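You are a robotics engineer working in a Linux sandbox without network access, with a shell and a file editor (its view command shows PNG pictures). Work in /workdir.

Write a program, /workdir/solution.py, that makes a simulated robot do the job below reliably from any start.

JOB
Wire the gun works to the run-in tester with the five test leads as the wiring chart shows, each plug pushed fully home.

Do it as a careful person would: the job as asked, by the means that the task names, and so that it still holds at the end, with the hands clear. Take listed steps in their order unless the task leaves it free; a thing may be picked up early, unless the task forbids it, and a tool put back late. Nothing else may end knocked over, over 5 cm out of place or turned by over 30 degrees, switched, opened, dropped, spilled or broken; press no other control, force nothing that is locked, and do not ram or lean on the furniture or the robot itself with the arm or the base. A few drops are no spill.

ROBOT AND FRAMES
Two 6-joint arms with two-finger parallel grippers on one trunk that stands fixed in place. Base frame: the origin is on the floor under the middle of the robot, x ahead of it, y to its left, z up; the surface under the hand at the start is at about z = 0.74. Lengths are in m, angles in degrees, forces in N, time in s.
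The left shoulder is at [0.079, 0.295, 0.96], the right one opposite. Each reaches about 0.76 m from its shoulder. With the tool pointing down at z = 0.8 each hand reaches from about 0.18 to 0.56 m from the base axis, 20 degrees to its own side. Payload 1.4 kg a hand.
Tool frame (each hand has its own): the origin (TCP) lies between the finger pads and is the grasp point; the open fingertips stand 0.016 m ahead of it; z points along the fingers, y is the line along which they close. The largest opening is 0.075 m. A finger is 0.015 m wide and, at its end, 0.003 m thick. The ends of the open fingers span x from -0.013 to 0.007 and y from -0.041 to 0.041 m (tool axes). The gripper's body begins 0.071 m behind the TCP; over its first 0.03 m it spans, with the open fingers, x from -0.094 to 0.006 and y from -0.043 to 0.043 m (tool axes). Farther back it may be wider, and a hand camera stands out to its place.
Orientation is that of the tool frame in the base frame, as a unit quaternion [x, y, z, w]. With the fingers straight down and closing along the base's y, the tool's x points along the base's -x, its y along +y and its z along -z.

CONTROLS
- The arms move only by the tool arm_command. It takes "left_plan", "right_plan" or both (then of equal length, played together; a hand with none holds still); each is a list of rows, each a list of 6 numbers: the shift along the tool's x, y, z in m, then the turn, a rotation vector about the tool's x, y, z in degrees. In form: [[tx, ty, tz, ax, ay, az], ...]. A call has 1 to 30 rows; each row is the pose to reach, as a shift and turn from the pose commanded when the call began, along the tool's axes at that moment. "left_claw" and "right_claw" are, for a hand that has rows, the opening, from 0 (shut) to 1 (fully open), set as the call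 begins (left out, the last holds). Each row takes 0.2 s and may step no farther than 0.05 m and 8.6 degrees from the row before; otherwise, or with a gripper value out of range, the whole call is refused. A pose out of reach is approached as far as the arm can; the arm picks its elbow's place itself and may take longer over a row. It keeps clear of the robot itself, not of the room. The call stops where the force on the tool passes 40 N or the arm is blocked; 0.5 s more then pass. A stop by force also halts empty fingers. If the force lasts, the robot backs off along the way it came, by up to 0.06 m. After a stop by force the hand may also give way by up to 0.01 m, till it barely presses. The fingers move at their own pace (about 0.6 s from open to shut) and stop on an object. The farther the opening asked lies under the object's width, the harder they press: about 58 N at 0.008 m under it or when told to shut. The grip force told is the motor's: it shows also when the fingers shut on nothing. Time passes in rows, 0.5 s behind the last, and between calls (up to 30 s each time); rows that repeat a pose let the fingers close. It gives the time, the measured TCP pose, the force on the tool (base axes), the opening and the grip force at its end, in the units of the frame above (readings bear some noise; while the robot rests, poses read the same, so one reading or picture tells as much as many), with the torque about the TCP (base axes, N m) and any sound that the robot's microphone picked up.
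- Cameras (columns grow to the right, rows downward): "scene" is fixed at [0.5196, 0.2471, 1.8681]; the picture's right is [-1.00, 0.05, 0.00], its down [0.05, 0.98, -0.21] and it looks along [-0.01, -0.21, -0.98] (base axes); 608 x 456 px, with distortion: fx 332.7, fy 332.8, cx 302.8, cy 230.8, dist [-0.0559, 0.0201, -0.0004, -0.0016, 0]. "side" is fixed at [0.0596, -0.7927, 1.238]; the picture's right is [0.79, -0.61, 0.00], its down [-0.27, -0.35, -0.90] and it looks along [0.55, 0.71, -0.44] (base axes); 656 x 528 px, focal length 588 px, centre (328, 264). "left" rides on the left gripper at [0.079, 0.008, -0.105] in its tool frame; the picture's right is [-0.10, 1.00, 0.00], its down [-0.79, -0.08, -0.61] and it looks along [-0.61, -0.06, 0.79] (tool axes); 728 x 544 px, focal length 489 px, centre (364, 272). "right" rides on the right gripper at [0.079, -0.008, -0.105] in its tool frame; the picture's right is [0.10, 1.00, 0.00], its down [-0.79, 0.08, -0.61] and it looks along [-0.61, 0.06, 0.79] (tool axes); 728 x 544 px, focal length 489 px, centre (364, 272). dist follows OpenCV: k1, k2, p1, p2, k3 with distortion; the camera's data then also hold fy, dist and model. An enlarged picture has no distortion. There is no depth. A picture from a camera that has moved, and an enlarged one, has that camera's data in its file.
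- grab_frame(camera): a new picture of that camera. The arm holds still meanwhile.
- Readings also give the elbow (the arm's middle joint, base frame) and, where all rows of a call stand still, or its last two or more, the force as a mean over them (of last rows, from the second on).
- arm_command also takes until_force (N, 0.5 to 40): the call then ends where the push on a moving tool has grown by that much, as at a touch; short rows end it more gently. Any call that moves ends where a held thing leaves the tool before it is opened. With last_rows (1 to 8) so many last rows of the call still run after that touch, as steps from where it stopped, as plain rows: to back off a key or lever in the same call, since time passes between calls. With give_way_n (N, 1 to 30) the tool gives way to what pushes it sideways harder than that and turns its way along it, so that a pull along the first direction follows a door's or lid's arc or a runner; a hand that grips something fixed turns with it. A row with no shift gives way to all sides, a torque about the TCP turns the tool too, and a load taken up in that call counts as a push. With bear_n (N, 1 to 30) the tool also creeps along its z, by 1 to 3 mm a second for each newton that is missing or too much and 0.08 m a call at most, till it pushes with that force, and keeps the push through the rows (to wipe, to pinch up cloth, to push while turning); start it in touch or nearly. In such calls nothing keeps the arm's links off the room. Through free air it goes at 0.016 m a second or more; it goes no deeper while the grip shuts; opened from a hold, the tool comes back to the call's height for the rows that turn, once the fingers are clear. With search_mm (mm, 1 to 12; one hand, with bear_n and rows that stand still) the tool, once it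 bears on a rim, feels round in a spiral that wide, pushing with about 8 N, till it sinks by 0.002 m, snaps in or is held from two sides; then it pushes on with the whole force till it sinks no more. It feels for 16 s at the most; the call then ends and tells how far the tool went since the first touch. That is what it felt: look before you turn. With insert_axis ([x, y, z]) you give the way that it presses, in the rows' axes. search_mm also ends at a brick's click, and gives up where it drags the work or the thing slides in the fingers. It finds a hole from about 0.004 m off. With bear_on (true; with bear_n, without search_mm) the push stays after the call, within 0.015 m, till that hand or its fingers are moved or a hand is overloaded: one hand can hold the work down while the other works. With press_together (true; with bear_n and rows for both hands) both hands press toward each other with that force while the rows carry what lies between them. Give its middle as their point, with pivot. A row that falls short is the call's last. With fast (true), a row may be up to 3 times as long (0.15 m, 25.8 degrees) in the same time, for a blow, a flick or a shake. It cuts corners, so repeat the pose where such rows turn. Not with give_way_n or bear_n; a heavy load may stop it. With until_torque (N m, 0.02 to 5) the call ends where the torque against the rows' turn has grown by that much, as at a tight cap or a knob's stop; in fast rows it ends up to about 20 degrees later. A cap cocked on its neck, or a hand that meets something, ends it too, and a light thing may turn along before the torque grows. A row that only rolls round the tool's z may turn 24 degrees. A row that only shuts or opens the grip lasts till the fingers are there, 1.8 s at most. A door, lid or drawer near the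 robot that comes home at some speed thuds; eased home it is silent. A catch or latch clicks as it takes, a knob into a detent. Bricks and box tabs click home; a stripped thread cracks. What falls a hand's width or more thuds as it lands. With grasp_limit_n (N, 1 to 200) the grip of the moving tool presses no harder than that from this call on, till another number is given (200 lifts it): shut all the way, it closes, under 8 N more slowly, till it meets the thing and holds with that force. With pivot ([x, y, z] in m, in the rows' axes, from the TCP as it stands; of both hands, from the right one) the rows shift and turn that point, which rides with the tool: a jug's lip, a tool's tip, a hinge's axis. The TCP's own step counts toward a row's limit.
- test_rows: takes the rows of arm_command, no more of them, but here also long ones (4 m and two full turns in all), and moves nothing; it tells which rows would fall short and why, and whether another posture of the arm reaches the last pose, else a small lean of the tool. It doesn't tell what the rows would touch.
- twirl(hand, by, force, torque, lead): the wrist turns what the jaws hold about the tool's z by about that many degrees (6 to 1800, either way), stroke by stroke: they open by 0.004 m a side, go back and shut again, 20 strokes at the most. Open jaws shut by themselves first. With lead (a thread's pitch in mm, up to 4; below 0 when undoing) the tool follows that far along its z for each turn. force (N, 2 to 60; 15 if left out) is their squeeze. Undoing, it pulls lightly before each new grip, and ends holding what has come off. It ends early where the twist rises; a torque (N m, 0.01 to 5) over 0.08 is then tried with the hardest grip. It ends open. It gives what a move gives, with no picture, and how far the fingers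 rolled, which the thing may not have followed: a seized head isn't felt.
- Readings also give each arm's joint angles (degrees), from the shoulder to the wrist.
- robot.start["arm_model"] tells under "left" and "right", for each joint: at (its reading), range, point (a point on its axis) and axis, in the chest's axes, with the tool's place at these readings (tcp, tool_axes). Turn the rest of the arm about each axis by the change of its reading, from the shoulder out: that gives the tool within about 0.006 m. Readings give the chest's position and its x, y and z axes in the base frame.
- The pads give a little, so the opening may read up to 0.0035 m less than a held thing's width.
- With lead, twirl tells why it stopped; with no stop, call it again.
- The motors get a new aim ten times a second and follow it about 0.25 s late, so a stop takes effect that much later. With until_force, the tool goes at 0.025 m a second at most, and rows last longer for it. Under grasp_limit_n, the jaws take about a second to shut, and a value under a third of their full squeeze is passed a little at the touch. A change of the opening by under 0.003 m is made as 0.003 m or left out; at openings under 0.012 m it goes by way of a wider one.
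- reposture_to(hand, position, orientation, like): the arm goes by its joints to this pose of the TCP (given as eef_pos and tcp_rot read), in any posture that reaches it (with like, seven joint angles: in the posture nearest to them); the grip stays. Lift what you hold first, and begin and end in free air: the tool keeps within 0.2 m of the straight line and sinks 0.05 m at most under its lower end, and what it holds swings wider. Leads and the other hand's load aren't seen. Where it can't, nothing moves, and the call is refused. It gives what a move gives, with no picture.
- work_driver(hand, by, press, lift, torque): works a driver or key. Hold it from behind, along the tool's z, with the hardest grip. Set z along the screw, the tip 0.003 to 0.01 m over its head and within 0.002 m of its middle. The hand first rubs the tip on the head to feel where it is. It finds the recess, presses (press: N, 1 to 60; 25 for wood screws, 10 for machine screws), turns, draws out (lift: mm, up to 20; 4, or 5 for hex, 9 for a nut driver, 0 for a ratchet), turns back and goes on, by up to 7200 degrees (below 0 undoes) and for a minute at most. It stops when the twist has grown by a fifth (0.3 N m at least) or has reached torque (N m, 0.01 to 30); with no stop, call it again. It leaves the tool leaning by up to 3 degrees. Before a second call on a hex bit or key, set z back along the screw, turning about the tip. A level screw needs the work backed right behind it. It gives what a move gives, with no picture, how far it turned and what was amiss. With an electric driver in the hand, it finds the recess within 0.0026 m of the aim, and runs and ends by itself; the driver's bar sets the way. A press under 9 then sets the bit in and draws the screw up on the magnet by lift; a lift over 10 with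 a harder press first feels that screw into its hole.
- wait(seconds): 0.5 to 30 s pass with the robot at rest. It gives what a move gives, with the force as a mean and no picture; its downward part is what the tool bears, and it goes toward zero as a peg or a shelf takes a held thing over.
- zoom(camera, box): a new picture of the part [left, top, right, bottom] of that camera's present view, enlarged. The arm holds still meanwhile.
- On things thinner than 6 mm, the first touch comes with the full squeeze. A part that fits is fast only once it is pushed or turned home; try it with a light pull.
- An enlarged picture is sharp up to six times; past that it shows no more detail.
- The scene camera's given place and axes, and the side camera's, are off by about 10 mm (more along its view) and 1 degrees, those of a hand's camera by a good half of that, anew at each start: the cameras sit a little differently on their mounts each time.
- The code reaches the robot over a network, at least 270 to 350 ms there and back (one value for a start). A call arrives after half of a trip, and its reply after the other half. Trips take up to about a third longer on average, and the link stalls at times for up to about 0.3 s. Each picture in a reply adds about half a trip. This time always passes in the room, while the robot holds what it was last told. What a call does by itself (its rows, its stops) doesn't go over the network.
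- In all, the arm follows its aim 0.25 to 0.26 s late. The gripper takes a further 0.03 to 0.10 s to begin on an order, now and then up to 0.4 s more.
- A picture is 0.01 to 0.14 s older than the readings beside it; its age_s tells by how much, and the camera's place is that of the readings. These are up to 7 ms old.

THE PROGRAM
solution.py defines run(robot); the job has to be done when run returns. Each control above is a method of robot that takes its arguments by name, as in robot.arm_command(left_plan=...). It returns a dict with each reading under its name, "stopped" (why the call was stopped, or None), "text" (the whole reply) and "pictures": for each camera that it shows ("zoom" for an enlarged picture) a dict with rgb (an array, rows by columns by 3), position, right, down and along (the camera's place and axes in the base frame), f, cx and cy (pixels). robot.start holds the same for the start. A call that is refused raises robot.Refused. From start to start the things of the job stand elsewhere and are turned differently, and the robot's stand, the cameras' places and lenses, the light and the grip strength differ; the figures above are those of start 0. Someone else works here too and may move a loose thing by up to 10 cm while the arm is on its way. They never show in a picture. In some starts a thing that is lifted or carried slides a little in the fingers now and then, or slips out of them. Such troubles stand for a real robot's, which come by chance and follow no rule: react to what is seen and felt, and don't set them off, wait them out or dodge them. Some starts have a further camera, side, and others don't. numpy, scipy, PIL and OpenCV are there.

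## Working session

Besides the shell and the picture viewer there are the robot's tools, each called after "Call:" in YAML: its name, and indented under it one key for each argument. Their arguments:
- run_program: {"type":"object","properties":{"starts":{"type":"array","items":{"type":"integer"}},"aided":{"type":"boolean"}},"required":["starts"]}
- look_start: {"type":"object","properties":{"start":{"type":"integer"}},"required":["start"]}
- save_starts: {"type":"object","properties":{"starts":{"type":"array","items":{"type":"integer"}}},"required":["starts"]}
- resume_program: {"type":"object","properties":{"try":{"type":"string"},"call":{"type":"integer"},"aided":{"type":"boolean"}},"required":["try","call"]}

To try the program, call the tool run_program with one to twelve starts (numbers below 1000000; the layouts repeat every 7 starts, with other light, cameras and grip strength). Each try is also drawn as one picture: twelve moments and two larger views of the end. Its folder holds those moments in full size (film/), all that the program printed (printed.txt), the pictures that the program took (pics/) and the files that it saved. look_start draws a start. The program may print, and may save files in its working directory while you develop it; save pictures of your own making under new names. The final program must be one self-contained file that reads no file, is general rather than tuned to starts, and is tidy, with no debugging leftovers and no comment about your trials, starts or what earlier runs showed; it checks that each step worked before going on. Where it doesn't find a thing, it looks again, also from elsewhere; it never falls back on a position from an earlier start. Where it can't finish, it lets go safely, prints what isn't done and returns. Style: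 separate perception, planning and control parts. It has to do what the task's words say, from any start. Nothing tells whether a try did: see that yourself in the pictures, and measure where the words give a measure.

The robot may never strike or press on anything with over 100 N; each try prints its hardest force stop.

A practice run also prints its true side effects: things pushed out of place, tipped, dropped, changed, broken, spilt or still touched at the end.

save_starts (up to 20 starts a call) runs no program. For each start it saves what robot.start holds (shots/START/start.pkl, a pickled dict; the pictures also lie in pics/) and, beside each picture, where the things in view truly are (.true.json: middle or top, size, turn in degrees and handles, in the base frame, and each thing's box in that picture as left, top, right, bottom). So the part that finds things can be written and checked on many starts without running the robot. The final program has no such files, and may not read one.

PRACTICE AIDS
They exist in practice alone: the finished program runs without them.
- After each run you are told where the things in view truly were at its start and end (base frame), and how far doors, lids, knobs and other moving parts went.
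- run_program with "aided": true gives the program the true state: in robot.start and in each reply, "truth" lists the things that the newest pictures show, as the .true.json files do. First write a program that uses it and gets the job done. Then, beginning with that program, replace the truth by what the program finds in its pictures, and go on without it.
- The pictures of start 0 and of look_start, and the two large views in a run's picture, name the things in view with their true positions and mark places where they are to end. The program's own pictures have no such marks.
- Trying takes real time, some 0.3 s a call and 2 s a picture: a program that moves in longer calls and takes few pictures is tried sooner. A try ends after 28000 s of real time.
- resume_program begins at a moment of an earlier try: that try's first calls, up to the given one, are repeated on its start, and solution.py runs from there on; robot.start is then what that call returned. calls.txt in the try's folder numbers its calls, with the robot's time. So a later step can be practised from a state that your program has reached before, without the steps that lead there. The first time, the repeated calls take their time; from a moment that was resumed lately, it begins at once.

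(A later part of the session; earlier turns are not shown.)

```bash
cd /workdir && cat src/g_plan.py dev.py sub.py st.sh lg.sh sheet.py
```

```text
# =============================================================================
# Planning
# A plug goes into its socket held from behind. One that lies the wrong way for
# that is first taken from its pin's end and dragged round.
# =============================================================================

GRASP_OPENING = 0.028
HOVER = 0.055
HARDEST_PUSH = 25.0
HAND_POINTS = np.concatenate(gripper_parts(GRASP_OPENING))
DRAG_RISE = 0.025
DRAG_RUN_IN = 0.14
TRAIL = 0.12                # the way over which a dragged lead swings in behind its plug
LEAD_REACH = 0.40           # how far from a seated end the other one may be taken


class Grip:
    """A way to hold a lying plug; `tool` is the tool's pose in the plug's frame."""

    def __init__(self, reverse, tilt):
        self.reverse, self.tilt = reverse, tilt
        sine, cosine = np.sin(np.radians(tilt)), np.cos(np.radians(tilt))
        behind = 0.015 + (-0.008 if reverse else 0.022) * sine
        above = 0.015 * cosine + 0.006 * sine - PLUG_RADIUS + 0.002
        self.swing = 115.0 - 0.58 * tilt        # how far the hand can face away from its arm's bearing
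        self.tool = pose([-behind, 0, above], tool_rotation(180 * reverse, tilt))


PLUGGING_GRIP = Grip(False, 33)
DRAGGING_GRIPS = [Grip(reverse, tilt) for tilt in (3, 12, 22, -8, 33) for reverse in (True, False)]


def can_take(bench, arm, plug, grip, margin=0.008):
    """Whether the hand can come down on a plug without touching the fixtures."""
    tools = [shifted(level(plug) @ grip.tool, rise * Z) for rise in (0.0, HOVER / 2, HOVER)]
    return (all(arm.kinematics.reaches(tool, 600 * margin) for tool in tools[::2])
            and bench.clearance(np.concatenate([apply(tool, HAND_POINTS) for tool in tools])).min() > margin)


def plugging_pose(arm, socket):
    """The plug's pose in a socket, rolled as suits the arm best, and the joints' room there."""
    def room(plug):
        joints = arm.kinematics.solve(plug @ PLUGGING_GRIP.tool)
        if joints is None:
            return -90.0
        jacobian = arm.kinematics.jacobian(joints, inverse(PLUGGING_GRIP.tool)[:3, 3])
        aim = joints + np.degrees(jacobian[:3].T @ plug[:3, 0] * HARDEST_PUSH / JOINT_STIFFNESS)
        return min(arm.kinematics.room(joints), arm.kinematics.room(aim) + 5.0)

    rolls = sorted(range(-40, 41, 5), key=abs)
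    plugs = [socket @ pose(rotation=turn(np.radians(roll) * X)) for roll in rolls]
    rooms = [room(plug) for plug in plugs]
    best = int(np.argmax(np.minimum(rooms, 15.0) - 0.1 * np.abs(rolls)))
    return plugs[best], rooms[best]


def able_arms(arms, socket):
    """The arms that can push a plug into a socket, the one with more room first."""
    rooms = {arm: plugging_pose(arm, socket)[1] for arm in arms}
    return [arm for arm in sorted(arms, key=rooms.get, reverse=True) if rooms[arm] > 4.0]


def plan_plugging(bench, colour, plugs, takers):
    """An arm and a plug that it can take from behind as it lies, or None."""
    for plug in sorted(plugs, key=lambda plug: bench.crowding(colour, plug)):
        for arm in takers:
            if bench.crowding(colour, plug) < 0.03 and can_take(bench, arm, plug, PLUGGING_GRIP):
                return arm, plug
    return None


def trailing(heading, way):
    """The heading that a plug has once it has been dragged along a straight way."""
    off = np.radians(wrap(heading - yaw_of(way.T)))
    left = 2 * np.arctan(np.tan(off / 2) * np.exp(-np.linalg.norm(way, axis=-1) / TRAIL))
    return heading + np.degrees(left - off)


def drag_poses(arm, grip, plug, corners):
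    """The held plug's poses along a path, turned after its lead as far as the wrist allows.

    The last pose is turned on toward the arm's bearing, as the plug will spring back a little.
    """
    place, heading = plug[:2, 3], yaw_of(plug[:, 0])
    facing = 180 * grip.reverse
    heading = facing + arm.kinematics.bearing(place) + wrap(heading - facing - arm.kinematics.bearing(place))
    poses = []
    for number, corner in enumerate(corners, 1):
        count = int(np.linalg.norm(corner - place) / 0.07) + 1
        way = (corner - place) / count
        for steps_left in reversed(range(count)):
            place, heading = place + way, trailing(heading, way)
            bearing = arm.kinematics.bearing(place)
            if number == len(corners) and not steps_left:
                heading += np.clip(wrap(bearing - heading), -25, 25)
            held = np.clip(heading, facing + bearing - grip.swing, facing + bearing + grip.swing)
            poses.append(pose([*place, plug[2, 3] + DRAG_RISE], yawed(held)))
    return poses


def rate_drags(bench, colour, plug, socket, taker):
    """Two-legged paths that leave a plug where that arm can take it from behind, best first."""
    x, y, angle = (values.ravel() for values in np.meshgrid(
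        np.arange(0.27, 0.56, 0.02), np.arange(-0.56, 0.57, 0.02), np.radians(np.arange(0, 360, 15))))
    ends = np.c_[x, y]
    turns = ends - DRAG_RUN_IN * np.c_[np.cos(angle), np.sin(angle)]
    headings = trailing(trailing(yaw_of(plug[:, 0]), turns - plug[:2, 3]), ends - turns)
    margin = PLUGGING_GRIP.swing - np.abs(wrap(headings - taker.kinematics.bearing(ends)))
    axes = np.c_[np.cos(np.radians(headings)), np.sin(np.radians(headings))]
    to_leads, to_edge = bench.room_to_leads(), bench.room_to_edge()
    room = np.min([bench.at(to_leads, ends + along * axes) for along in (0.01, -0.015, -0.04)], axis=0)
    good = (margin > 15) & (bench.at(to_edge, ends) > 0.06) & (bench.at(to_edge, turns) > 0.02)
    good &= (room > 0.012) & (np.linalg.norm(ends - taker.kinematics.points[0, :2], axis=1) < 0.52)
    to_fixtures = bench.clearance(bench.places(0.035))
    for along, aside in product((0.03, -0.03, -0.09, -0.14), (-0.047, 0.047)):
        good &= bench.at(to_fixtures, ends + along * axes + aside * axes[:, ::-1] * [-1, 1]) > 0.015
    for anchor in bench.anchors(colour):
        good &= np.linalg.norm(np.stack([ends, turns]) - anchor, axis=-1).max(0) < LEAD_REACH
    crossed = bench.at(to_leads, np.linspace(plug[:2, 3], ends, 20)[3:]) < 0.015
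    cost = (np.linalg.norm(turns - plug[:2, 3], axis=1) + 0.7 * np.linalg.norm(ends - socket[:2, 3], axis=1)
            - 0.005 * np.minimum(margin, 45) - 5.0 * np.minimum(room, 0.045) + 0.4 * crossed.mean(0)
            + 0.001 * np.abs(wrap(headings - np.degrees(angle))))
    return [(cost[i], turns[i], ends[i], headings[i]) for i in np.flatnonzero(good)[np.argsort(cost[good])]]


def possible_holds(bench, arms, plug):
    return [(arm, grip) for arm in arms
            for grip in [grip for grip in DRAGGING_GRIPS if can_take(bench, arm, plug, grip)][:2]]


def drag_along(bench, holds, plug, corners):
    """The drag along these corners as (arm, plug, grip, poses), if one of the holds can make it."""
    for arm, grip in holds:
        poses = drag_poses(arm, grip, plug, corners)
        points = np.concatenate([apply(held @ grip.tool, HAND_POINTS) for held in poses])
        if (bench.clearance(points).min() > 0.012 and can_take(bench, arm, shifted(poses[-1], -DRAG_RISE * Z), grip, 0.005)
                and all(arm.kinematics.reaches(held @ grip.tool, 3.0) for held in poses)):
            return arm, plug, grip, poses
    return None


def plan_drag(bench, colour, plugs, socket, arms, takers):
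    """The best drag that leaves one of the plugs ready for one of the takers, or None."""
    plans = []
    for plug in plugs:
        holds = possible_holds(bench, arms, plug)
        for taker in takers if holds else []:
            for cost, corner, end, heading in rate_drags(bench, colour, plug, socket, taker)[:300]:
                serves = all(can_take(bench, taker, pose([*end, plug[2, 3]], yawed(heading + off)),
                                      PLUGGING_GRIP) for off in (-8, 8))
                plan = drag_along(bench, holds, plug, (corner, end)) if serves else None
                if plan is not None:
                    plans.append((cost + 2.0 * bench.crowding(colour, plug), plan))
                    break
    return min(plans, key=lambda rated: rated[0])[1] if plans else None


def plan_pull(bench, colour, plugs, arms):
    """A drag by the lead itself, which draws an awkward or hidden plug into the open; or None."""
    stretches, lengths = bench.free_stretches(colour, plugs)
    x, y = np.meshgrid(np.arange(0.24, 0.56, 0.02), np.arange(-0.56, 0.57, 0.02))
    ends = np.c_[x.ravel(), y.ravel()]
    ends = ends[bench.at(bench.room_to_edge(), ends) > 0.03]
    for stretch, beyond in list(zip(stretches, lengths))[:40]:
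        holds = possible_holds(bench, arms, stretch)
        stuck = (plugs[0] if plugs else stretch)[:2, 3]
        drawn = np.linalg.norm(ends - stuck, axis=1) - beyond
        landing = np.c_[ends + beyond * unit(stuck - ends), np.full(len(ends), stretch[2, 3])]
        worth = (np.minimum(drawn, 0.1) + np.minimum(bench.clearance(landing), 0.1)
                 + 2.0 * np.minimum(bench.at(bench.room_to_leads(colour), landing), 0.04)
                 - 0.1 * np.linalg.norm(ends - stretch[:2, 3], axis=1))
        for anchor in bench.anchors(colour):
            worth[np.linalg.norm(ends - anchor, axis=1) > LEAD_REACH + 0.04 - beyond] = -np.inf
        for i in np.argsort(-worth)[:100] if holds else []:
            plan = drag_along(bench, holds, stretch, [ends[i]]) if worth[i] > -np.inf else None
            if plan is not None:
                return plan
    return None


def first_end(bench, colour):
    """The panel to plug into next: while both are open, the one nearer to the lead."""
    middle = PLACES[bench.lead(colour)].mean(0) if bench.lead(colour).any() else np.zeros(2)
    return min(bench.open_ends(colour), key=lambda kind: np.linalg.norm(bench.socket(colour, kind)[:2, 3] - middle))


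def choose_lead(bench, colours):
    """Of these leads, the one whose plugs lie nearest the way of all the others."""
    front = np.mean([panel[:3, 3] for panel in bench.panels.values()], axis=0) - 0.3 * X

    def rank(colour):
        plugs = [plug for _, plug in bench.loose_plugs(colour)]
        missing = len(bench.open_ends(colour)) - len(plugs)
        return missing + sum(np.linalg.norm(plug[:3, 3] - front) + bench.crowding(colour, plug)
                             for plug in plugs) / max(len(plugs), 1)

    return min(colours, key=rank)
"""Development harness: logs calls, stores shots, saves and restores state."""
import pickle,os,time,re,traceback
import core
from core import *
np.set_printoptions(precision=4,suppress=True,linewidth=200)
MM=np.array([1e3,1e3,1e3,57.3,57.3,57.3])
_log=None
def log(*a):
    global _log
    if _log is None:_log=open('log.txt','w')
    print(*a,file=_log,flush=True)
def load(f): return pickle.load(open(f,'rb'))
class Rec:
    def __init__(s,r,start=None):
        s.r=r;s.start=start or r.start;s.Refused=r.Refused;s.n=0;s.last=r.start;s.pics=0;s.truth=None
    def __getattr__(s,name):
        def call(**kw):
            s.n+=1;rep=getattr(s.r,name)(**kw)
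            if 'time_s' in rep and 'left_eef_pos' in rep: s.last=rep
            if rep.get('truth'): s.truth=rep['truth']
            return rep
        return call
_play=Arm.play
def play(s,commands,opening=None,**o):
    ok=_play(s,commands,opening,**o);r=s.robot.last;P=s.pose;e=pose_error(s.read,commands[-1])*MM
    log(f"  c{s.robot.n} t={r['time_s']} {s.hand[0]} n={len(commands)} {P[:3,3]} {tool_angles(P[:3,:3]).round(1)} e={e.round(1)} F={s.force} gap={s.gap} g={r[s.hand+'_grip_force']} {o or ''}"+('' if ok else ' || '+str(r['stopped']))+''.join(' || '+l for l in r['text'].split('\n') if re.search('sound|click|thud|heard|went since|short',l)))
    return ok
Arm.play=play
_shoot=Arm.shoot
def shoot(s,*a):
    shot=_shoot(s,*a);k=s.robot.pics;s.robot.pics+=1
    pickle.dump(dict(shot=shot,camera=s.model.camera(shot),tool=s.pose,mount=s.model.mount,balance=s.balance,truth=getattr(s.robot,'truth',None)),open(f'p{k:03d}.pkl','wb'))
    cv2.imwrite(f'p{k:03d}.jpg',shot.picture['rgb'][:,:,::-1]);log(f'  c{s.robot.n} picture {k}')
    return shot
Arm.shoot=shoot
def fixed(rec,cam,point=None,w=200):
    if point is None: p=rec.grab_frame(camera=cam)['pictures'][cam]
    else:
        p=rec.start['pictures'][cam];u,v=View(p,reported_camera(p),1).project(point);H,W=p['rgb'].shape[:2];h=w*H/W
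        u=np.clip(u,w/2,W-w/2);v=np.clip(v,h/2,H-h/2);p=rec.zoom(camera=cam,box=[int(u-w/2),int(v-h/2),int(u+w/2),int(v+h/2)])['pictures']['zoom']
    k=rec.pics;rec.pics+=1;cv2.imwrite(f'p{k:03d}.jpg',p['rgb'][:,:,::-1]);log(f'  c{rec.n} picture {k} {cam}')
def save(name,rec,arms,**more):
    st={h:{k:v for k,v in vars(a).items() if k!='robot'} for h,a in arms.items()}
    pickle.dump((rec.n,rec.start,st,more),open(name+'.state','wb'));log(f'STATE {name} at call {rec.n}')
def restore(robot,f):
    n,start,st,more=load(f);rec=Rec(robot,start);rec.n=n;arms={}
    for h in HANDS:
        a=arms[h]=Arm.__new__(Arm);a.effort=np.zeros(6);a.sounds='';a.frame=start['pictures'][h];vars(a).update(st[h]);a.robot=rec
    return rec,arms,more
def vload(f):
    d=load(f);return View(d['shot'].picture,d['camera'],d['balance']),d
WIRING={c:{'tester':t,'gun works':g} for c,t,g in (('brown',0,1),('blue',1,0),('green',2,3),('red',3,4),('yellow',4,2))}
PAL=np.array([(0,0,0),(150,150,150),(230,230,230),(30,70,130),(255,60,0),(0,170,0),(0,0,255),(0,220,255)],np.uint8)
def draw_bench(b,f,plugs=True,paths=()):
    im=PAL[b.cells+3].copy();im[b.top==0]//=3;im=cv2.resize(im,None,fx=1.5,fy=1.5,interpolation=cv2.INTER_NEAREST)
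    px=lambda p:tuple(np.int32((np.asarray(p)[:2]-PLACES[0,0])/CELL*1.5)[::-1].tolist())
    for (n,c),L in list(b.found.items()):
        if n==0:
            for s,P in list(b.loose_plugs(c)) if plugs else []: cv2.arrowedLine(im,px(apply(P,[-.03,0,0])),px(apply(P,[.03,0,0])),(255,0,255),1,cv2.LINE_AA)
    for path in paths:
        for a,c in zip(path,path[1:]): cv2.arrowedLine(im,px(a),px(c),(255,255,0),1,cv2.LINE_AA,0,.08)
    cv2.imwrite(f,im[::-1,::-1][60:460,40:-40])
class FakeRobot:
    def __init__(s): s.start={};s.Refused=Exception
def offline(run,name='scan',pics=None):
    import glob
    rec,arms,m=restore(FakeRobot(),f'{run}/{name}.state');b=Bench(m['panels'],WIRING)
    for f in sorted(glob.glob(f'{run}/p*.pkl'))[-10:] if pics is None else [f'{run}/p{k:03d}.pkl' for k in pics]:
        v,d=vload(f)
        for part in gripper_parts(d['shot'].gap)[:-1]: v.hide(part,d['tool'])
        v.hidden=cv2.dilate(v.hidden,np.ones((3,3)));b.absorb(v)
    return arms,b
def fmt(w):
    return (np.asarray(w)*MM).round(1) if isinstance(w,np.ndarray) and w.shape==(6,) else w
core.note=lambda *w:log('    >',*map(fmt,w))
core.print=lambda *w:(log('PRINT',*w),print(*w))
def hook(name):
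    f=getattr(Job,name)
    def g(s,colour,arm,plug,*a):
        rec=arm.robot;tag=f's{rec.n}'
        save(tag,rec,s.arms,panels=s.bench.panels,seated=s.bench.seated,top=s.bench.top,active=s.active and s.active.hand)
        log('STEP',name,colour,arm.hand,plug[:2,3],round(yaw_of(plug[:,0])),*((a[0].reverse,a[0].tilt,'->',a[1][-1][:2,3],[round(yaw_of(P[:,0])) for P in a[1]]) if name!='plug_in' else a),'t',rec.last['time_s'])
        draw_bench(s.bench,f'map{rec.n:04d}{name[:4]}.png',True,[[plug[:3,3]]+[P[:3,3] for P in a[1]]] if name!='plug_in' else ())
        if rec.n>rec.limit: raise KeyboardInterrupt
        return f(s,colour,arm,plug,*a)
    setattr(Job,name,g)
hook('plug_in');hook('drag');hook('pull')
def main(robot,state=None,limit=5000):
    try:
        if state:
            rec,arms,m=restore(robot,state);b=Bench(m['panels'],WIRING);b.seated=m.get('seated',set());b.top=m.get('top',b.top)
        else:
            rec=Rec(robot);arms={h:Arm(rec,h) for h in HANDS};m={};b=Bench(survey(arms),WIRING);save('survey',rec,arms,panels=b.panels)
        rec.limit=limit;job=Job(arms,b);job.active=arms.get(m.get('active'));job.wire()
        if job.active: park(job.active)
        log('END',sorted(b.seated))
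    except BaseException: log(traceback.format_exc())
def sub(f,a,b):
    f='/workdir/'+f;s=open(f).read();assert a in s,(f,a);open(f,'w').write(s.replace(a,b))
def cut(f,a,b,new):
    f='/workdir/'+f;s=open(f).read();i=s.index(a);j=s.index(b,i) if b else len(s);open(f,'w').write(s[:i]+new+s[j:])
#!/bin/bash
# steps only
for r in "$@"; do echo "== $r"; awk '/^STATE/{c=$5} /^STEP/{sub(/STEP/,c);gsub(/ +/," ");gsub(/\[ /,"[");gsub(/ \]/,"]");sub(/ \[[-0-9, ]*\] t/," t");sub(/ t [0-9.]*$/,"");printf "\n%s",$0} /> entered/{n++;printf " e%s",($3=="["?$4:$3)} /> pressed/{printf " P%d%s",$3,($4=="heard:"?"!":"")} /> gap/{printf " gap%s",($6=="["?$7:$6)} /^PRINT/{sub(/PRINT (Trying again, as the)?/,"");printf " <%s>",$0} /^[a-zA-Z.]*(Error|Setback|Unfinished|Refused|Interrupt)/{printf "\n%s",$0} /^END/{printf "\nEND"}' runs/$r/log.txt | sed -E 's/ e\[/ e/g;s/gap\[/gap/g;s/(0\.[0-9]{2})[0-9]+/\1/g'; echo; done
#!/bin/bash
# lg.sh run [from to]: compact log
grep -v 'picture\|STATE' runs/$1/log.txt | sed -E 's/ +/ /g;s/\[ /[/g;s/ \]/]/g;s/ g=[0-9.]+//;s/ t=[0-9.]+//;s/, .insert_axis[^}]*//' | cut -c1-${W:-170}
import sys,cv2,numpy as np
# usage: sheet.py cols width files...
cols=int(sys.argv[1]);w=int(sys.argv[2]);h=int(w*544/728)
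ims=[]
for f in sys.argv[3:]:
    im=cv2.imread(f);s=min(w/im.shape[1],h/im.shape[0]);im=cv2.resize(im,None,fx=s,fy=s,interpolation=cv2.INTER_AREA)
    c=np.zeros((h,w,3),np.uint8);c[:im.shape[0],:im.shape[1]]=im[:h,:w]
    cv2.putText(c,f.split('/')[-1][:-4],(3,14),0,.5,(0,255,255),1);ims.append(c)
while len(ims)%cols:ims.append(ims[0]*0)
cv2.imwrite('/workdir/tmp/a.png',np.vstack([np.hstack(ims[i:i+cols]) for i in range(0,len(ims),cols)]))
```

```bash
cd /workdir && ./st.sh 019_start0 019_start1 019_start2 019_start3 019_start4 019_start5 019_start6 | cut -c1-260
```

```text
== 019_start0

77 drag blue left [0.36 0.27] -166 True 3 -> [0.39 0.06]
94 plug_in blue left [0.39 0.07] -95 tester e2.5 e3.9 e3.5 e1.3 e-0.6 e1.8 e-5.8 < blue plug would not go into the tester.>
219 plug_in blue left [0.39 0.09] -69 tester e2.3 e1.6 e-3.8 e-0.4 e-3.5 e-0. e-4.1 < blue plug would not go into the tester.>
321 plug_in blue left [0.39 0.09] -68 tester e-0.1 e1.4 e-0.4 e0.6 e-4.7 e-0.6 e-5.4 < blue plug would not go into the tester.>
459 plug_in blue left [0.40 0.09] -66 tester e1.7 e2.1 e0.7 e2.9 e-3.9 e2.8 e-4.3 < blue plug would not go into the tester.>
581 plug_in blue left [0.40 0.08] -66 tester e0.9 e0.5 e-0.6 e-0.7 e-4.9 e2.2 e-4.6 < blue plug would not go into the tester.>
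687 plug_in blue left [0.40 0.08] -65 tester e3.5 e2.4 e4. P13! gap-0.6
768 drag blue left [0.24 0.32] -167 True 3 -> [0.35 0.12]
783 plug_in blue left [0.34 0.12] -103 gun works e6.5 P13! gap-0.3
844 drag green left [0.37 0.26] -160 True 3 -> [0.37 0.06]
860 plug_in green left [0.37 0.06] -96 tester e3.5 e0.6 e4.4 P13! gap-0.7
940 pull green left [0.22 0.24] -178 True 3 -> [0.24 0.18]
974 pull green left [0.22 0.24] -177 True 3 -> [0.24 0.18]
1008 pull green left [0.22 0.24] -178 True 3 -> [0.24 0.18]
1042 pull green left [0.22 0.23] -179 True 3 -> [0.24 0.18]
1076 pull green left [0.20 -0.00] 90 True 3 -> [0.28 -0.04] < green lead is no longer where it was.>
1102 pull green right [0.20 -0.36] 90 True 3 -> [0.26 -0.22]
KeyboardInterrupt
== 019_start1

77 drag blue left [0.41 0.19] -178 True 22 -> [0.41 0.]
103 drag blue left [0.26 0.16] -178 True 3 -> [0.35 0.02]
117 plug_in blue left [0.34 0.02] -122 tester e3.3 e1.7 e7. P13! gap-0.4
182 drag blue left [0.41 0.00] -96 False 12 -> [0.37 -0.1]
206 plug_in blue left [0.36 -0.09] -115 gun works e8.1 P13! gap-0.4
256 drag brown right [0.41 -0.31] -170 True 22 -> [0.41 -0.14]
282 drag brown left [0.40 -0.14] 105 True 33 -> [0.29 -0.04]
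298 plug_in brown right [0.29 -0.03] 101 gun works e5.5 P13! gap-0.2
350 drag brown right [0.27 -0.45] -137 True 3 -> [0.31 -0.08]
366 plug_in brown right [0.31 -0.07] 105 tester e7.8 P13! < right hand cannot reach its goal.>
419 pull brown left [0.38 0.20] -155 True 22 -> [0.24 0.18] < left hand was stopped on its way.>
core.Setback: the left hand was stopped on its way
core.Setback: the left hand was stopped on its way
== 019_start2

77 drag brown right [0.35 -0.32] 151 True 3 -> [0.39 -0.1]
92 plug_in brown right [0.39 -0.12] 81 gun works e0. e0.3 e-0. e0.4 e-3.9 e-0.4 e-3.3 < brown plug would not go into the gun works.>
223 plug_in brown right [0.39 -0.12] 75 gun works e2.9 e4. P13! gap-0.4
274 drag brown right [0.32 -0.38] 180 True 3 -> [0.37 -0.06]
289 plug_in brown right [0.37 -0.06] 96 tester e6.7 P13! < right hand cannot reach its goal.>
337 pull brown left [0.37 0.18] -150 True 12 -> [0.32 0.18]
370 pull brown left [0.37 0.17] -137 False 3 -> [0.3 0.18]
405 pull brown left [0.37 0.18] 47 True 3 -> [0.28 0.16] < left hand was stopped on its way.>
core.Setback: the left hand was stopped on its way
core.Setback: the left hand was stopped on its way
== 019_start3

77 drag brown right [0.39 -0.30] -178 True 12 -> [0.39 -0.06]
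92 plug_in brown right [0.39 -0.07] 92 gun works e4.7 P13! gap-0.3
130 drag brown right [0.22 -0.40] -160 True 3 -> [0.33 -0.08]
145 plug_in brown right [0.32 -0.08] 103 tester e6.8 P13! < right hand cannot reach its goal.>
204 pull brown left [0.38 0.20] -159 True 22 -> [0.24 0.22] < left hand was stopped on its way.>
core.Setback: the left hand was stopped on its way
core.Setback: the left hand was stopped on its way
== 019_start4

77 drag blue left [0.36 0.27] 152 True 3 -> [0.41 0.04]
103 drag blue right [0.40 0.04] -114 True 12 -> [0.39 -0.1]
118 plug_in blue left [0.37 -0.10] -100 tester e4.5 P13! gap-0.4
162 drag blue left [0.22 0.34] 119 True 3 -> [0.35 0.42]
176 plug_in blue left [0.34 0.42] 85 gun works e6.4 P13! gap-0.2
224 drag brown right [0.39 -0.29] -168 True 12 -> [0.31 -0.06]
239 plug_in brown right [0.30 -0.06] 126 gun works e5.2 P13! gap-0.2
278 drag brown right [0.22 -0.38] -138 True 3 -> [0.31 -0.08]
293 plug_in brown right [0.30 -0.08] 109 tester e7.1 P13! < right hand cannot reach its goal.>
339 pull brown left [0.39 0.20] -159 True 22 -> [0.3 0.24] < left hand was stopped on its way.>
core.Setback: the left hand was stopped on its way
core.Setback: the left hand was stopped on its way
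== 019_start5

77 drag blue left [0.38 0.25] 155 True 22 -> [0.39 0.]
103 drag blue left [0.39 0.00] -120 True 12 -> [0.35 -0.12]
core.Setback: the left hand cannot reach its goal
== 019_start6

77 drag blue left [0.39 0.17] 178 True 12 -> [0.39 -0.02]
103 drag blue left [0.26 0.15] 167 True 3 -> [0.33 -0.04]
118 plug_in blue left [0.32 -0.03] -118 tester e2. e1. e-3.7 e1.8 e-4.2 e3. e-4.5 < blue plug would not go into the tester.>
260 plug_in blue left [0.33 -0.04] -114 tester e0.7 e1.7 e4.3 P13! gap-0.1
339 drag blue left [0.40 -0.01] -104 False 12 -> [0.37 -0.1]
364 plug_in blue left [0.36 -0.09] -113 gun works e7.5 P13! gap-0.3
414 drag red right [0.35 -0.34] -174 True 3 -> [0.51 -0.48]
429 plug_in red right [0.49 -0.47] -94 gun works e0.6 e0.2 e-7.1 e-3.4 e-0.2 e-3.2 e-7.2 < red plug would not go into the gun works.>
558 plug_in red right [0.51 -0.46] -38 gun works < red plug is not properly between the fingers.>
579 plug_in red right [0.51 -0.46] -37 gun works < red plug cannot be made out.>
606 plug_in red right [0.51 -0.46] -30 gun works < red plug is not properly between the fingers.>
628 plug_in red right [0.51 -0.46] -29 gun works < red plug cannot be made out.>
655 plug_in red right [0.51 -0.46] -23 gun works < red plug is not properly between the fingers.>
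676 plug_in red right [0.51 -0.46] -23 gun works < red plug cannot be made out.> <Left for later, as the red lead would not go into the gun works.>
714 drag green left [0.39 0.36] -147 True 3 -> [0.35 0.14]
730 plug_in green left [0.34 0.14] -98 tester e3.9 e0.9 e-3.5 e-0.8 e-3.8 e0.4 e-4.5 < green plug would not go into the tester.>
871 plug_in green left [0.43 0.20] -33 tester e4.3 P13! gap-0.2
908 plug_in green right [0.38 0.11] 14 gun works e-3.2 e-3.1 e1.2 e-6.8 e-6. e-0.6 e-6.9 < green plug would not go into the gun works.>
1040 plug_in green right [0.38 0.13] 41 gun works e-0.8 e-10.1 e-6.7 e-9.6 e-0.7 e-1.9 e-6.5 < green plug would not go into the gun works.>
1172 plug_in green right [0.39 0.12] 47 gun works
KeyboardInterrupt
```

```bash
cd /workdir && W=200 ./lg.sh 019_start0 | awk '/STEP plug_in/{n++} n==1' | head -90
```

```text
STEP plug_in blue left [0.3923 0.0759] -95 tester t 162.2
 c95 l n=18 [0.3953 0.1003 0.8156] [-95.1 33.2 0.2] e=[0.8 -2.2 2.3 -0.2 -0.2 0.1] F=[0.3 0.2 0.6] gap=0.0495 
 c97 l n=3 [0.3969 0.1041 0.7849] [-95.2 32.9 0.3] e=[0.7 -2. 1.8 0. -0.3 -0.2] F=[0.3 -1. 0.9] gap=0.0275 
 > zoom 0.93 [2.7 -0.2 -1.9 -0.2 -2. 0.1]
 c99 l n=4 [0.3961 0.1038 0.7645] [-94.8 32.9 -0.1] e=[0.3 -1.4 2.8 0.1 -0.2 -0.1] F=[-0.6 -0.4 -0.4] gap=0.0275 
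 c100 l n=3 [0.3965 0.1038 0.7565] [-94.8 32.9 -0.2] e=[0.6 -1. 2.9 0.3 0. 0.] F=[0.6 0.2 0.2] gap=0.0275 
 > zoom 0.93 [0.3 0.2 -0.5 -0.1 0.6 -0.1]
 c102 l n=2 [0.3963 0.1038 0.7555] [-94.9 33.3 0.] e=[0.6 -0.8 1.9 -0.1 -0.2 0.] F=[-0.5 -0.7 0.2] gap=0.0131 
 > grasp [0.3 -0.2 0.2 -0.3 -1.1 -0.2]
 > zoom 0.37 [-0.3 -0.1 0.3 -0.1 0. -0.2]
 c105 l n=22 [0.3823 0.1738 0.7966] [0.4 32. 0.1] e=[-0.4 0.2 1.1 0. -0.2 -0.2] F=[-0.2 0.3 0.] gap=0.0131 
 c106 l n=3 [0.4051 0.1724 0.7899] [0.5 32. 0.1] e=[-1.2 -0.1 0.3 -0. -0.1 0.1] F=[-1.7 -0.1 0.] gap=0.0131 
 c107 l n=3 [0.4139 0.1723 0.7895] [0.5 32.1 0.1] e=[-0.8 -0.7 0.9 0. -0.3 0.1] F=[-1.2 0.3 1.] gap=0.0131 
 > tip [-14.7 -0.4 6.1 0. -0.2 0.]
 > panel 218 [-0.1 0.1 -0.2 0.1 0.2 -0.]
 > zoom 0.38 [-0.5 0.2 -0.2 -0. 0.1 0.]
 c110 l n=3 [0.4184 0.1725 0.7859] [0.6 31.8 0.1] e=[-2.3 -0.9 -0.1 0.1 -0.2 0.3] F=[-1.5 -0.2 1.1] gap=0.0129 
 > tip [-10.6 -0. 2.3 0.1 0.2 0.2]
 c111 l n=3 [0.4272 0.1728 0.7851] [0.5 32. 0.] e=[-1. -0.8 0.4 0.1 -0.2 0.3] F=[-1. 0.7 0.2] gap=0.0129 
 > tip [-1.8 0.2 1.6 -0. -0. 0.]
 c112 l n=3 [0.4296 0.1725 0.7838] [0.5 31.7 0.3] e=[-3.3 -1. 0.6 0.3 0.1 0.4] F=[-3.9 0.5 1.2] gap=0.0129 
 > tip [0.6 -0.1 0. 0.2 0.3 0.1]
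 c113 l n=5 [0.4316 0.1742 0.7834] [0.3 31.5 0.4] e=[-46.8 6.5 -33.5 2.8 10.7 -1.7] F=[-6.7 0.7 -1.] gap=0.0129 
 > entered [2.5 1.5 -0.5 0.4 0.5 -0.2]
 c114 l n=5 [0.4336 0.1719 0.7843] [0. 32. -0.1] e=[0.6 -2. 1.1 -0. -0.2 -0.1] F=[-5. 2.5 0.8] gap=0.0129 
 c115 l n=4 [0.4163 0.1721 0.7828] [0.1 32.8 -0.5] e=[4.7 -2.6 0.3 -0.5 -1. -0.1] F=[0.4 0.1 -1.4] gap=0.0129 
 c116 l n=3 [0.407 0.1754 0.7851] [0.2 30.5 0.5] e=[-2. -0.3 -3.4 -0. 0.5 -0.3] F=[-3.4 2. -0.6] gap=0.0129 
 > tip [-22.2 2.6 0.6 0.5 1.5 -0.2]
 > panel 219 [0.4 -0.1 0.4 0.1 -0. 0.1]
 > zoom 0.37 [0.1 0.3 0.2 0.1 0.8 0.]
 c119 l n=3 [0.4209 0.1712 0.7922] [0.6 33. -0.2] e=[-0.9 -1.3 0.7 -0.2 0.2 -0.1] F=[-1.8 0.5 1.2] gap=0.0129 
 > tip [-8.2 -0.9 7.3 -0.2 -0.3 0.2]
 c120 l n=3 [0.4232 0.172 0.7858] [0.5 32.5 0.1] e=[-3.7 -0.5 0.2 -0.2 0.4 0.1] F=[-1.7 0.6 0.] gap=0.0129 
 > tip [-6. -0.2 0.7 0.1 0.2 0.1]
 c121 l n=4 [0.4099 0.1744 0.7902] [0.2 32.6 0.1] e=[-1.3 0.2 -1.8 -0.1 0.7 -0.3] F=[1.9 -0.6 -1.7] gap=0.0129 
 > tip [-19.3 2.1 5. 0.1 0.2 -0.2]
 c122 l n=3 [0.4142 0.1722 0.7931] [0.5 33.3 -0.1] e=[-1.3 -0.1 1.2 -0.2 0.1 -0.2] F=[-0.4 0.9 0.4] gap=0.0129 
 > tip [-14.8 0.1 8.5 -0.1 -0.5 0.1]
 c123 l n=3 [0.4191 0.171 0.7873] [0.5 32.7 -0.] e=[-2.1 -0.2 0.1 -0.2 0.2 0.] F=[-0.6 0.2 0.2] gap=0.0129 
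 > tip [-10.1 -1.1 2.2 -0. 0.1 0.1]
 c124 l n=3 [0.4253 0.1717 0.7858] [0.6 32.9 0.] e=[-2.8 -0.5 -0.2 -0.2 0.1 0.2] F=[-0.1 -0.1 0.3] gap=0.0129 
 > tip [-3.9 -0.4 0.9 0. -0.1 0.2]
 c125 l n=3 [0.4301 0.1726 0.7842] [0.3 32.5 0.3] e=[-4.8 -0.1 -1.2 0.1 0.3 0.1] F=[-2.6 0.1 0.6] gap=0.0129 
 > tip [0.9 0.4 -1. 0.3 0.3 -0.1]
 c126 l n=5 [0.4331 0.1744 0.7831] [0.4 32.2 0.5] e=[-46.3 7.6 -36.3 2.7 11.1 -1.7] F=[-7.1 -0.1 -0.8] gap=0.0129 
 > entered [3.9 2.3 -2.4 0.5 0.6 0.]
 c127 l n=5 [0.4351 0.1728 0.7841] [0.2 32.7 0.3] e=[0.1 -0.7 -1.2 0.1 0.1 -0.1] F=[0.7 -0.4 -0.4] gap=0.0129 
 c128 l n=4 [0.419 0.1713 0.7846] [0.1 34. -0.2] e=[5.5 -2.6 0.1 -0.4 -1.2 -0.3] F=[1.4 -1.5 -1.] gap=0.0129 
 c129 l n=3 [0.4074 0.175 0.7844] [0.4 31.3 0.5] e=[-1. -0. -4.1 0.1 0.4 -0.2] F=[3.4 -1.1 -2.5] gap=0.0129 
 > tip [-22. 2.9 -0.1 0.5 1.5 0.]
 > panel 223 [0.4 0.3 0.2 0. 0.2 0.1]
 > zoom 0.39 [-0.9 -0.7 -0.7 -0.1 0.7 0.2]
 c132 l n=3 [0.4195 0.1712 0.7893] [0.2 33.5 -0.] e=[-2.2 -2.2 -0.1 -0.1 0.3 -0.2] F=[1.1 -0.8 0.6] gap=0.0129 
 > tip [-10.3 -2.1 7.1 -0.1 -0. 0.]
 c133 l n=3 [0.4258 0.174 0.7821] [0.3 33.5 0.3] e=[-2.9 -0.2 -1.5 0.2 0.3 0.1] F=[-2.1 0.6 0.2] gap=0.0129 
 > tip [-4. 0.8 -0.1 0.2 0. 0.1]
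 c134 l n=4 [0.4097 0.1753 0.7881] [0.1 33.3 0.1] e=[-1.4 -0.1 -2.3 0.2 0.5 -0.2] F=[1. 0.8 -3.2] gap=0.0129 
 > tip [-20.1 1.8 5.9 0. 0.2 -0.1]
 c135 l n=3 [0.4152 0.1735 0.7906] [0.1 34. -0.1] e=[-1. -0.4 1. -0.1 -0. -0.3] F=[-1. 0.8 0.] gap=0.0129 
 > tip [-14.5 0. 8.8 -0.2 -0.5 -0.1]
 c136 l n=3 [0.4187 0.1729 0.7842] [0.2 33.4 0.1] e=[-3. -0.1 -0.2 -0.1 0. -0.2] F=[-2.3 0.2 1.] gap=0.0129 
 > tip [-11.2 -0.5 2. -0. 0.1 -0.]
 c137 l n=3 [0.4279 0.1725 0.783] [0.2 33.7 0.] e=[-1.6 -0.4 -0.4 -0.2 -0.2 -0.1] F=[-2.9 0.6 0.2] gap=0.0129 
 > tip [-1.9 -0.8 1.1 -0.1 -0.2 0.]
 c138 l n=3 [0.4293 0.1727 0.7832] [0.2 33. 0.2] e=[-5. -1.1 0.5 -0. 0.2 -0.1] F=[-4. 0.2 2.5] gap=0.0129 
 > tip [-0.6 -0.6 0.7 0.1 0.5 -0.]
 c139 l n=5 [0.4334 0.174 0.7827] [0.5 33. 0.5] e=[-45.6 6. -34.2 2.5 10.6 -1.7] F=[-6.1 -0.2 -1.8] gap=0.0129 
 > entered [3.5 1. 0.2 0.4 0.5 0.3]
 c140 l n=5 [0.4356 0.1725 0.7836] [0.2 33.7 0.2] e=[1.1 -1.7 1. -0. -0.5 -0.] F=[0.6 0.1 0.8] gap=0.0129 
 c141 l n=4 [0.4173 0.1729 0.782] [0.3 34.6 -0.2] e=[4.3 -2. 0. -0.5 -1.3 -0.] F=[1.9 -1.3 -0.7] gap=0.0129 
 c142 l n=4 [0.4079 0.1765 0.7851] [0.1 32.1 0.8] e=[-2.2 1. -3.4 0.2 0. -0.] F=[0.5 0. -1.7] gap=0.0129 
 > tip [-22.2 3.2 0.5 0.7 1.4 -0.1]
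 > panel 220 [-0. -0.7 0.5 0.1 0.1 0.]
 > zoom 0.36 [-0.3 0.3 0.3 0.1 0.7 -0.]
 c145 l n=3 [0.4221 0.1712 0.7902] [0.2 34.3 -0.3] e=[-0.4 -1. 0.5 -0.1 -0.1 -0.] F=[0.9 -0.8 0.9] gap=0.0129 
 > tip [-7.5 -2.4 6.9 -0.3 -0.1 -0.1]
 c146 l n=3 [0.4245 0.1731 0.7834] [0.1 33.9 0.1] e=[-2.6 -0.9 -0.7 0. 0.2 -0.1] F=[-1.5 0.4 0.1] gap=0.0129 
 > tip [-5.2 -0.5 -0.3 0.1 0.3 -0.1]
 c147 l n=4 [0.4101 0.1765 0.7873] [0.1 33.6 0.3] e=[-0.4 0.5 -3.5 0.3 0.8 -0.4] F=[2. -0.5 -2.] gap=0.0129 
 > tip [-19.6 3. 3.5 0.3 0.6 -0.1]
 c148 l n=3 [0.4124 0.1752 0.7892] [0.3 34.1 -0.2] e=[-2.6 1.7 -2.7 0.1 0.9 -0.3] F=[-0.2 -0.4 -0.8] gap=0.0129 
 > tip [-17.2 1.8 5.7 -0.2 0.1 0.1]
 c149 l n=3 [0.4209 0.1726 0.7881] [0.3 34.7 -0.3] e=[-2.2 1.3 -1.1 -0.3 0.3 -0.1] F=[-0.3 -0.6 -1.4] gap=0.0129 
 > tip [-8.6 -0.9 5.1 -0.4 -0.5 0.1]
 c150 l n=3 [0.4267 0.1712 0.786] [0.3 34.5 -0.1] e=[-2.2 -0.7 0.3 -0.4 -0. 0.] F=[-1.7 0.6 0.6] gap=0.0129 
 > tip [-2.9 -2.3 2.8 -0.1 -0.4 0.]
 c151 l n=4 [0.4084 0.1761 0.7878] [0.1 33.5 0.5] e=[-1.6 1.1 -2.3 0.1 0.7 -0.2] F=[2. 0.4 -1.1] gap=0.0129 
 > tip [-21.3 2.5 3.9 0.5 0.7 -0.2]
 c152 l n=3 [0.4154 0.1736 0.7912] [0.5 34.8 0.] e=[-0.9 0.7 0.6 0. 0. 0.] F=[1.2 -0.1 -1.5] gap=0.0129 
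 > tip [-14.2 0.2 8.3 -0. -0.6 0.3]
```

```bash
cd /workdir && grep -n "picture" runs/019_start0/log.txt | awk '$2>="c095"' | sed -n 1,200p | awk '{print $2,$4}' | tr '\n' ' ' | cut -c1-1500; ls runs/019_start0 | head -20; ls runs/019_start0/film
```

```text
c3 0 c6 1 c8 2 c10 3 c12 4 c14 5 c16 6 c18 7 c20 8 c22 9 c24 10 c26 11 c28 12 c30 13 c33 14 c35 15 c37 16 c39 17 c41 18 c43 19 c45 20 c47 21 c49 22 c51 23 c53 24 c55 25 c58 26 c60 27 c62 28 c64 29 c66 30 c69 31 c71 32 c73 33 c75 34 c77 35 c80 36 c82 37 c94 38 c96 39 c98 40 c101 41 c103 42 c108 43 c109 44 c117 45 c118 46 c130 47 c131 48 c143 49 c144 50 c160 51 c161 52 c173 53 c174 54 c186 55 c187 56 c211 57 c213 58 c215 59 c217 60 c219 61 c221 62 c223 63 c226 64 c228 65 c232 66 c233 67 c245 68 c246 69 c258 70 c259 71 c271 72 c272 73 c280 74 c281 75 c289 76 c290 77 c298 78 c299 79 c313 80 c315 81 c317 82 c319 83 c321 84 c323 85 c325 86 c328 87 c330 88 c334 89 c335 90 c355 91 c356 92 c372 93 c373 94 c389 95 c390 96 c410 97 c411 98 c423 99 c424 100 c432 101 c433 102 c451 103 c453 104 c455 105 c457 106 c459 107 c461 108 c463 109 c466 110 c468 111 c472 112 c473 113 c481 114 c482 115 c494 116 c495 117 c511 118 c512 119 c520 120 c521 121 c529 122 c530 123 c550 124 c551 125 c573 126 c575 127 c577 128 c579 129 c581 130 c583 131 c585 132 c588 133 c590 134 c594 135 c595 136 c603 137 c604 138 c616 139 c617 140 c625 141 c626 142 c634 143 c635 144 c643 145 c644 146 c656 147 c657 148 c679 149 c681 150 c683 151 c685 152 c687 153 c689 154 c691 155 c696 156 c698 157 c702 158 c703 159 c711 160 c712 161 c732 162 c733 163 c757 164 c758 165 c760 166 c762 167 c764 168 c766 169 c768 170 c770 171 c772 172 c783 173 c785 174 c787 175 c790 176 c792 177 c797 178 c798 179 c822 180 c823 181 c825 182 c827 18
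calls.txt
film
film.png
log.txt
map0077drag.png
map0094plug.png
map0219plug.png
map0321plug.png
map0459plug.png
map0581plug.png
map0687plug.png
map0768drag.png
map0783plug.png
map0844drag.png
map0860plug.png
map0940pull.png
map0974pull.png
map1008pull.png
map1042pull.png
map1076pull.png
00_0s.png
01_54s.png
02_102s.png
03_172s.png
04_266s.png
05_409s.png
06_627s.png
07_778s.png
08_962s.png
09_1185s.png
10_1459s.png
11_1732s.png
```

```bash
cd /workdir && python sheet.py 2 700 runs/019_start0/p043.jpg runs/019_start0/p044.jpg runs/019_start0/p041.jpg runs/019_start0/p042.jpg
```

```text
(no output)
```

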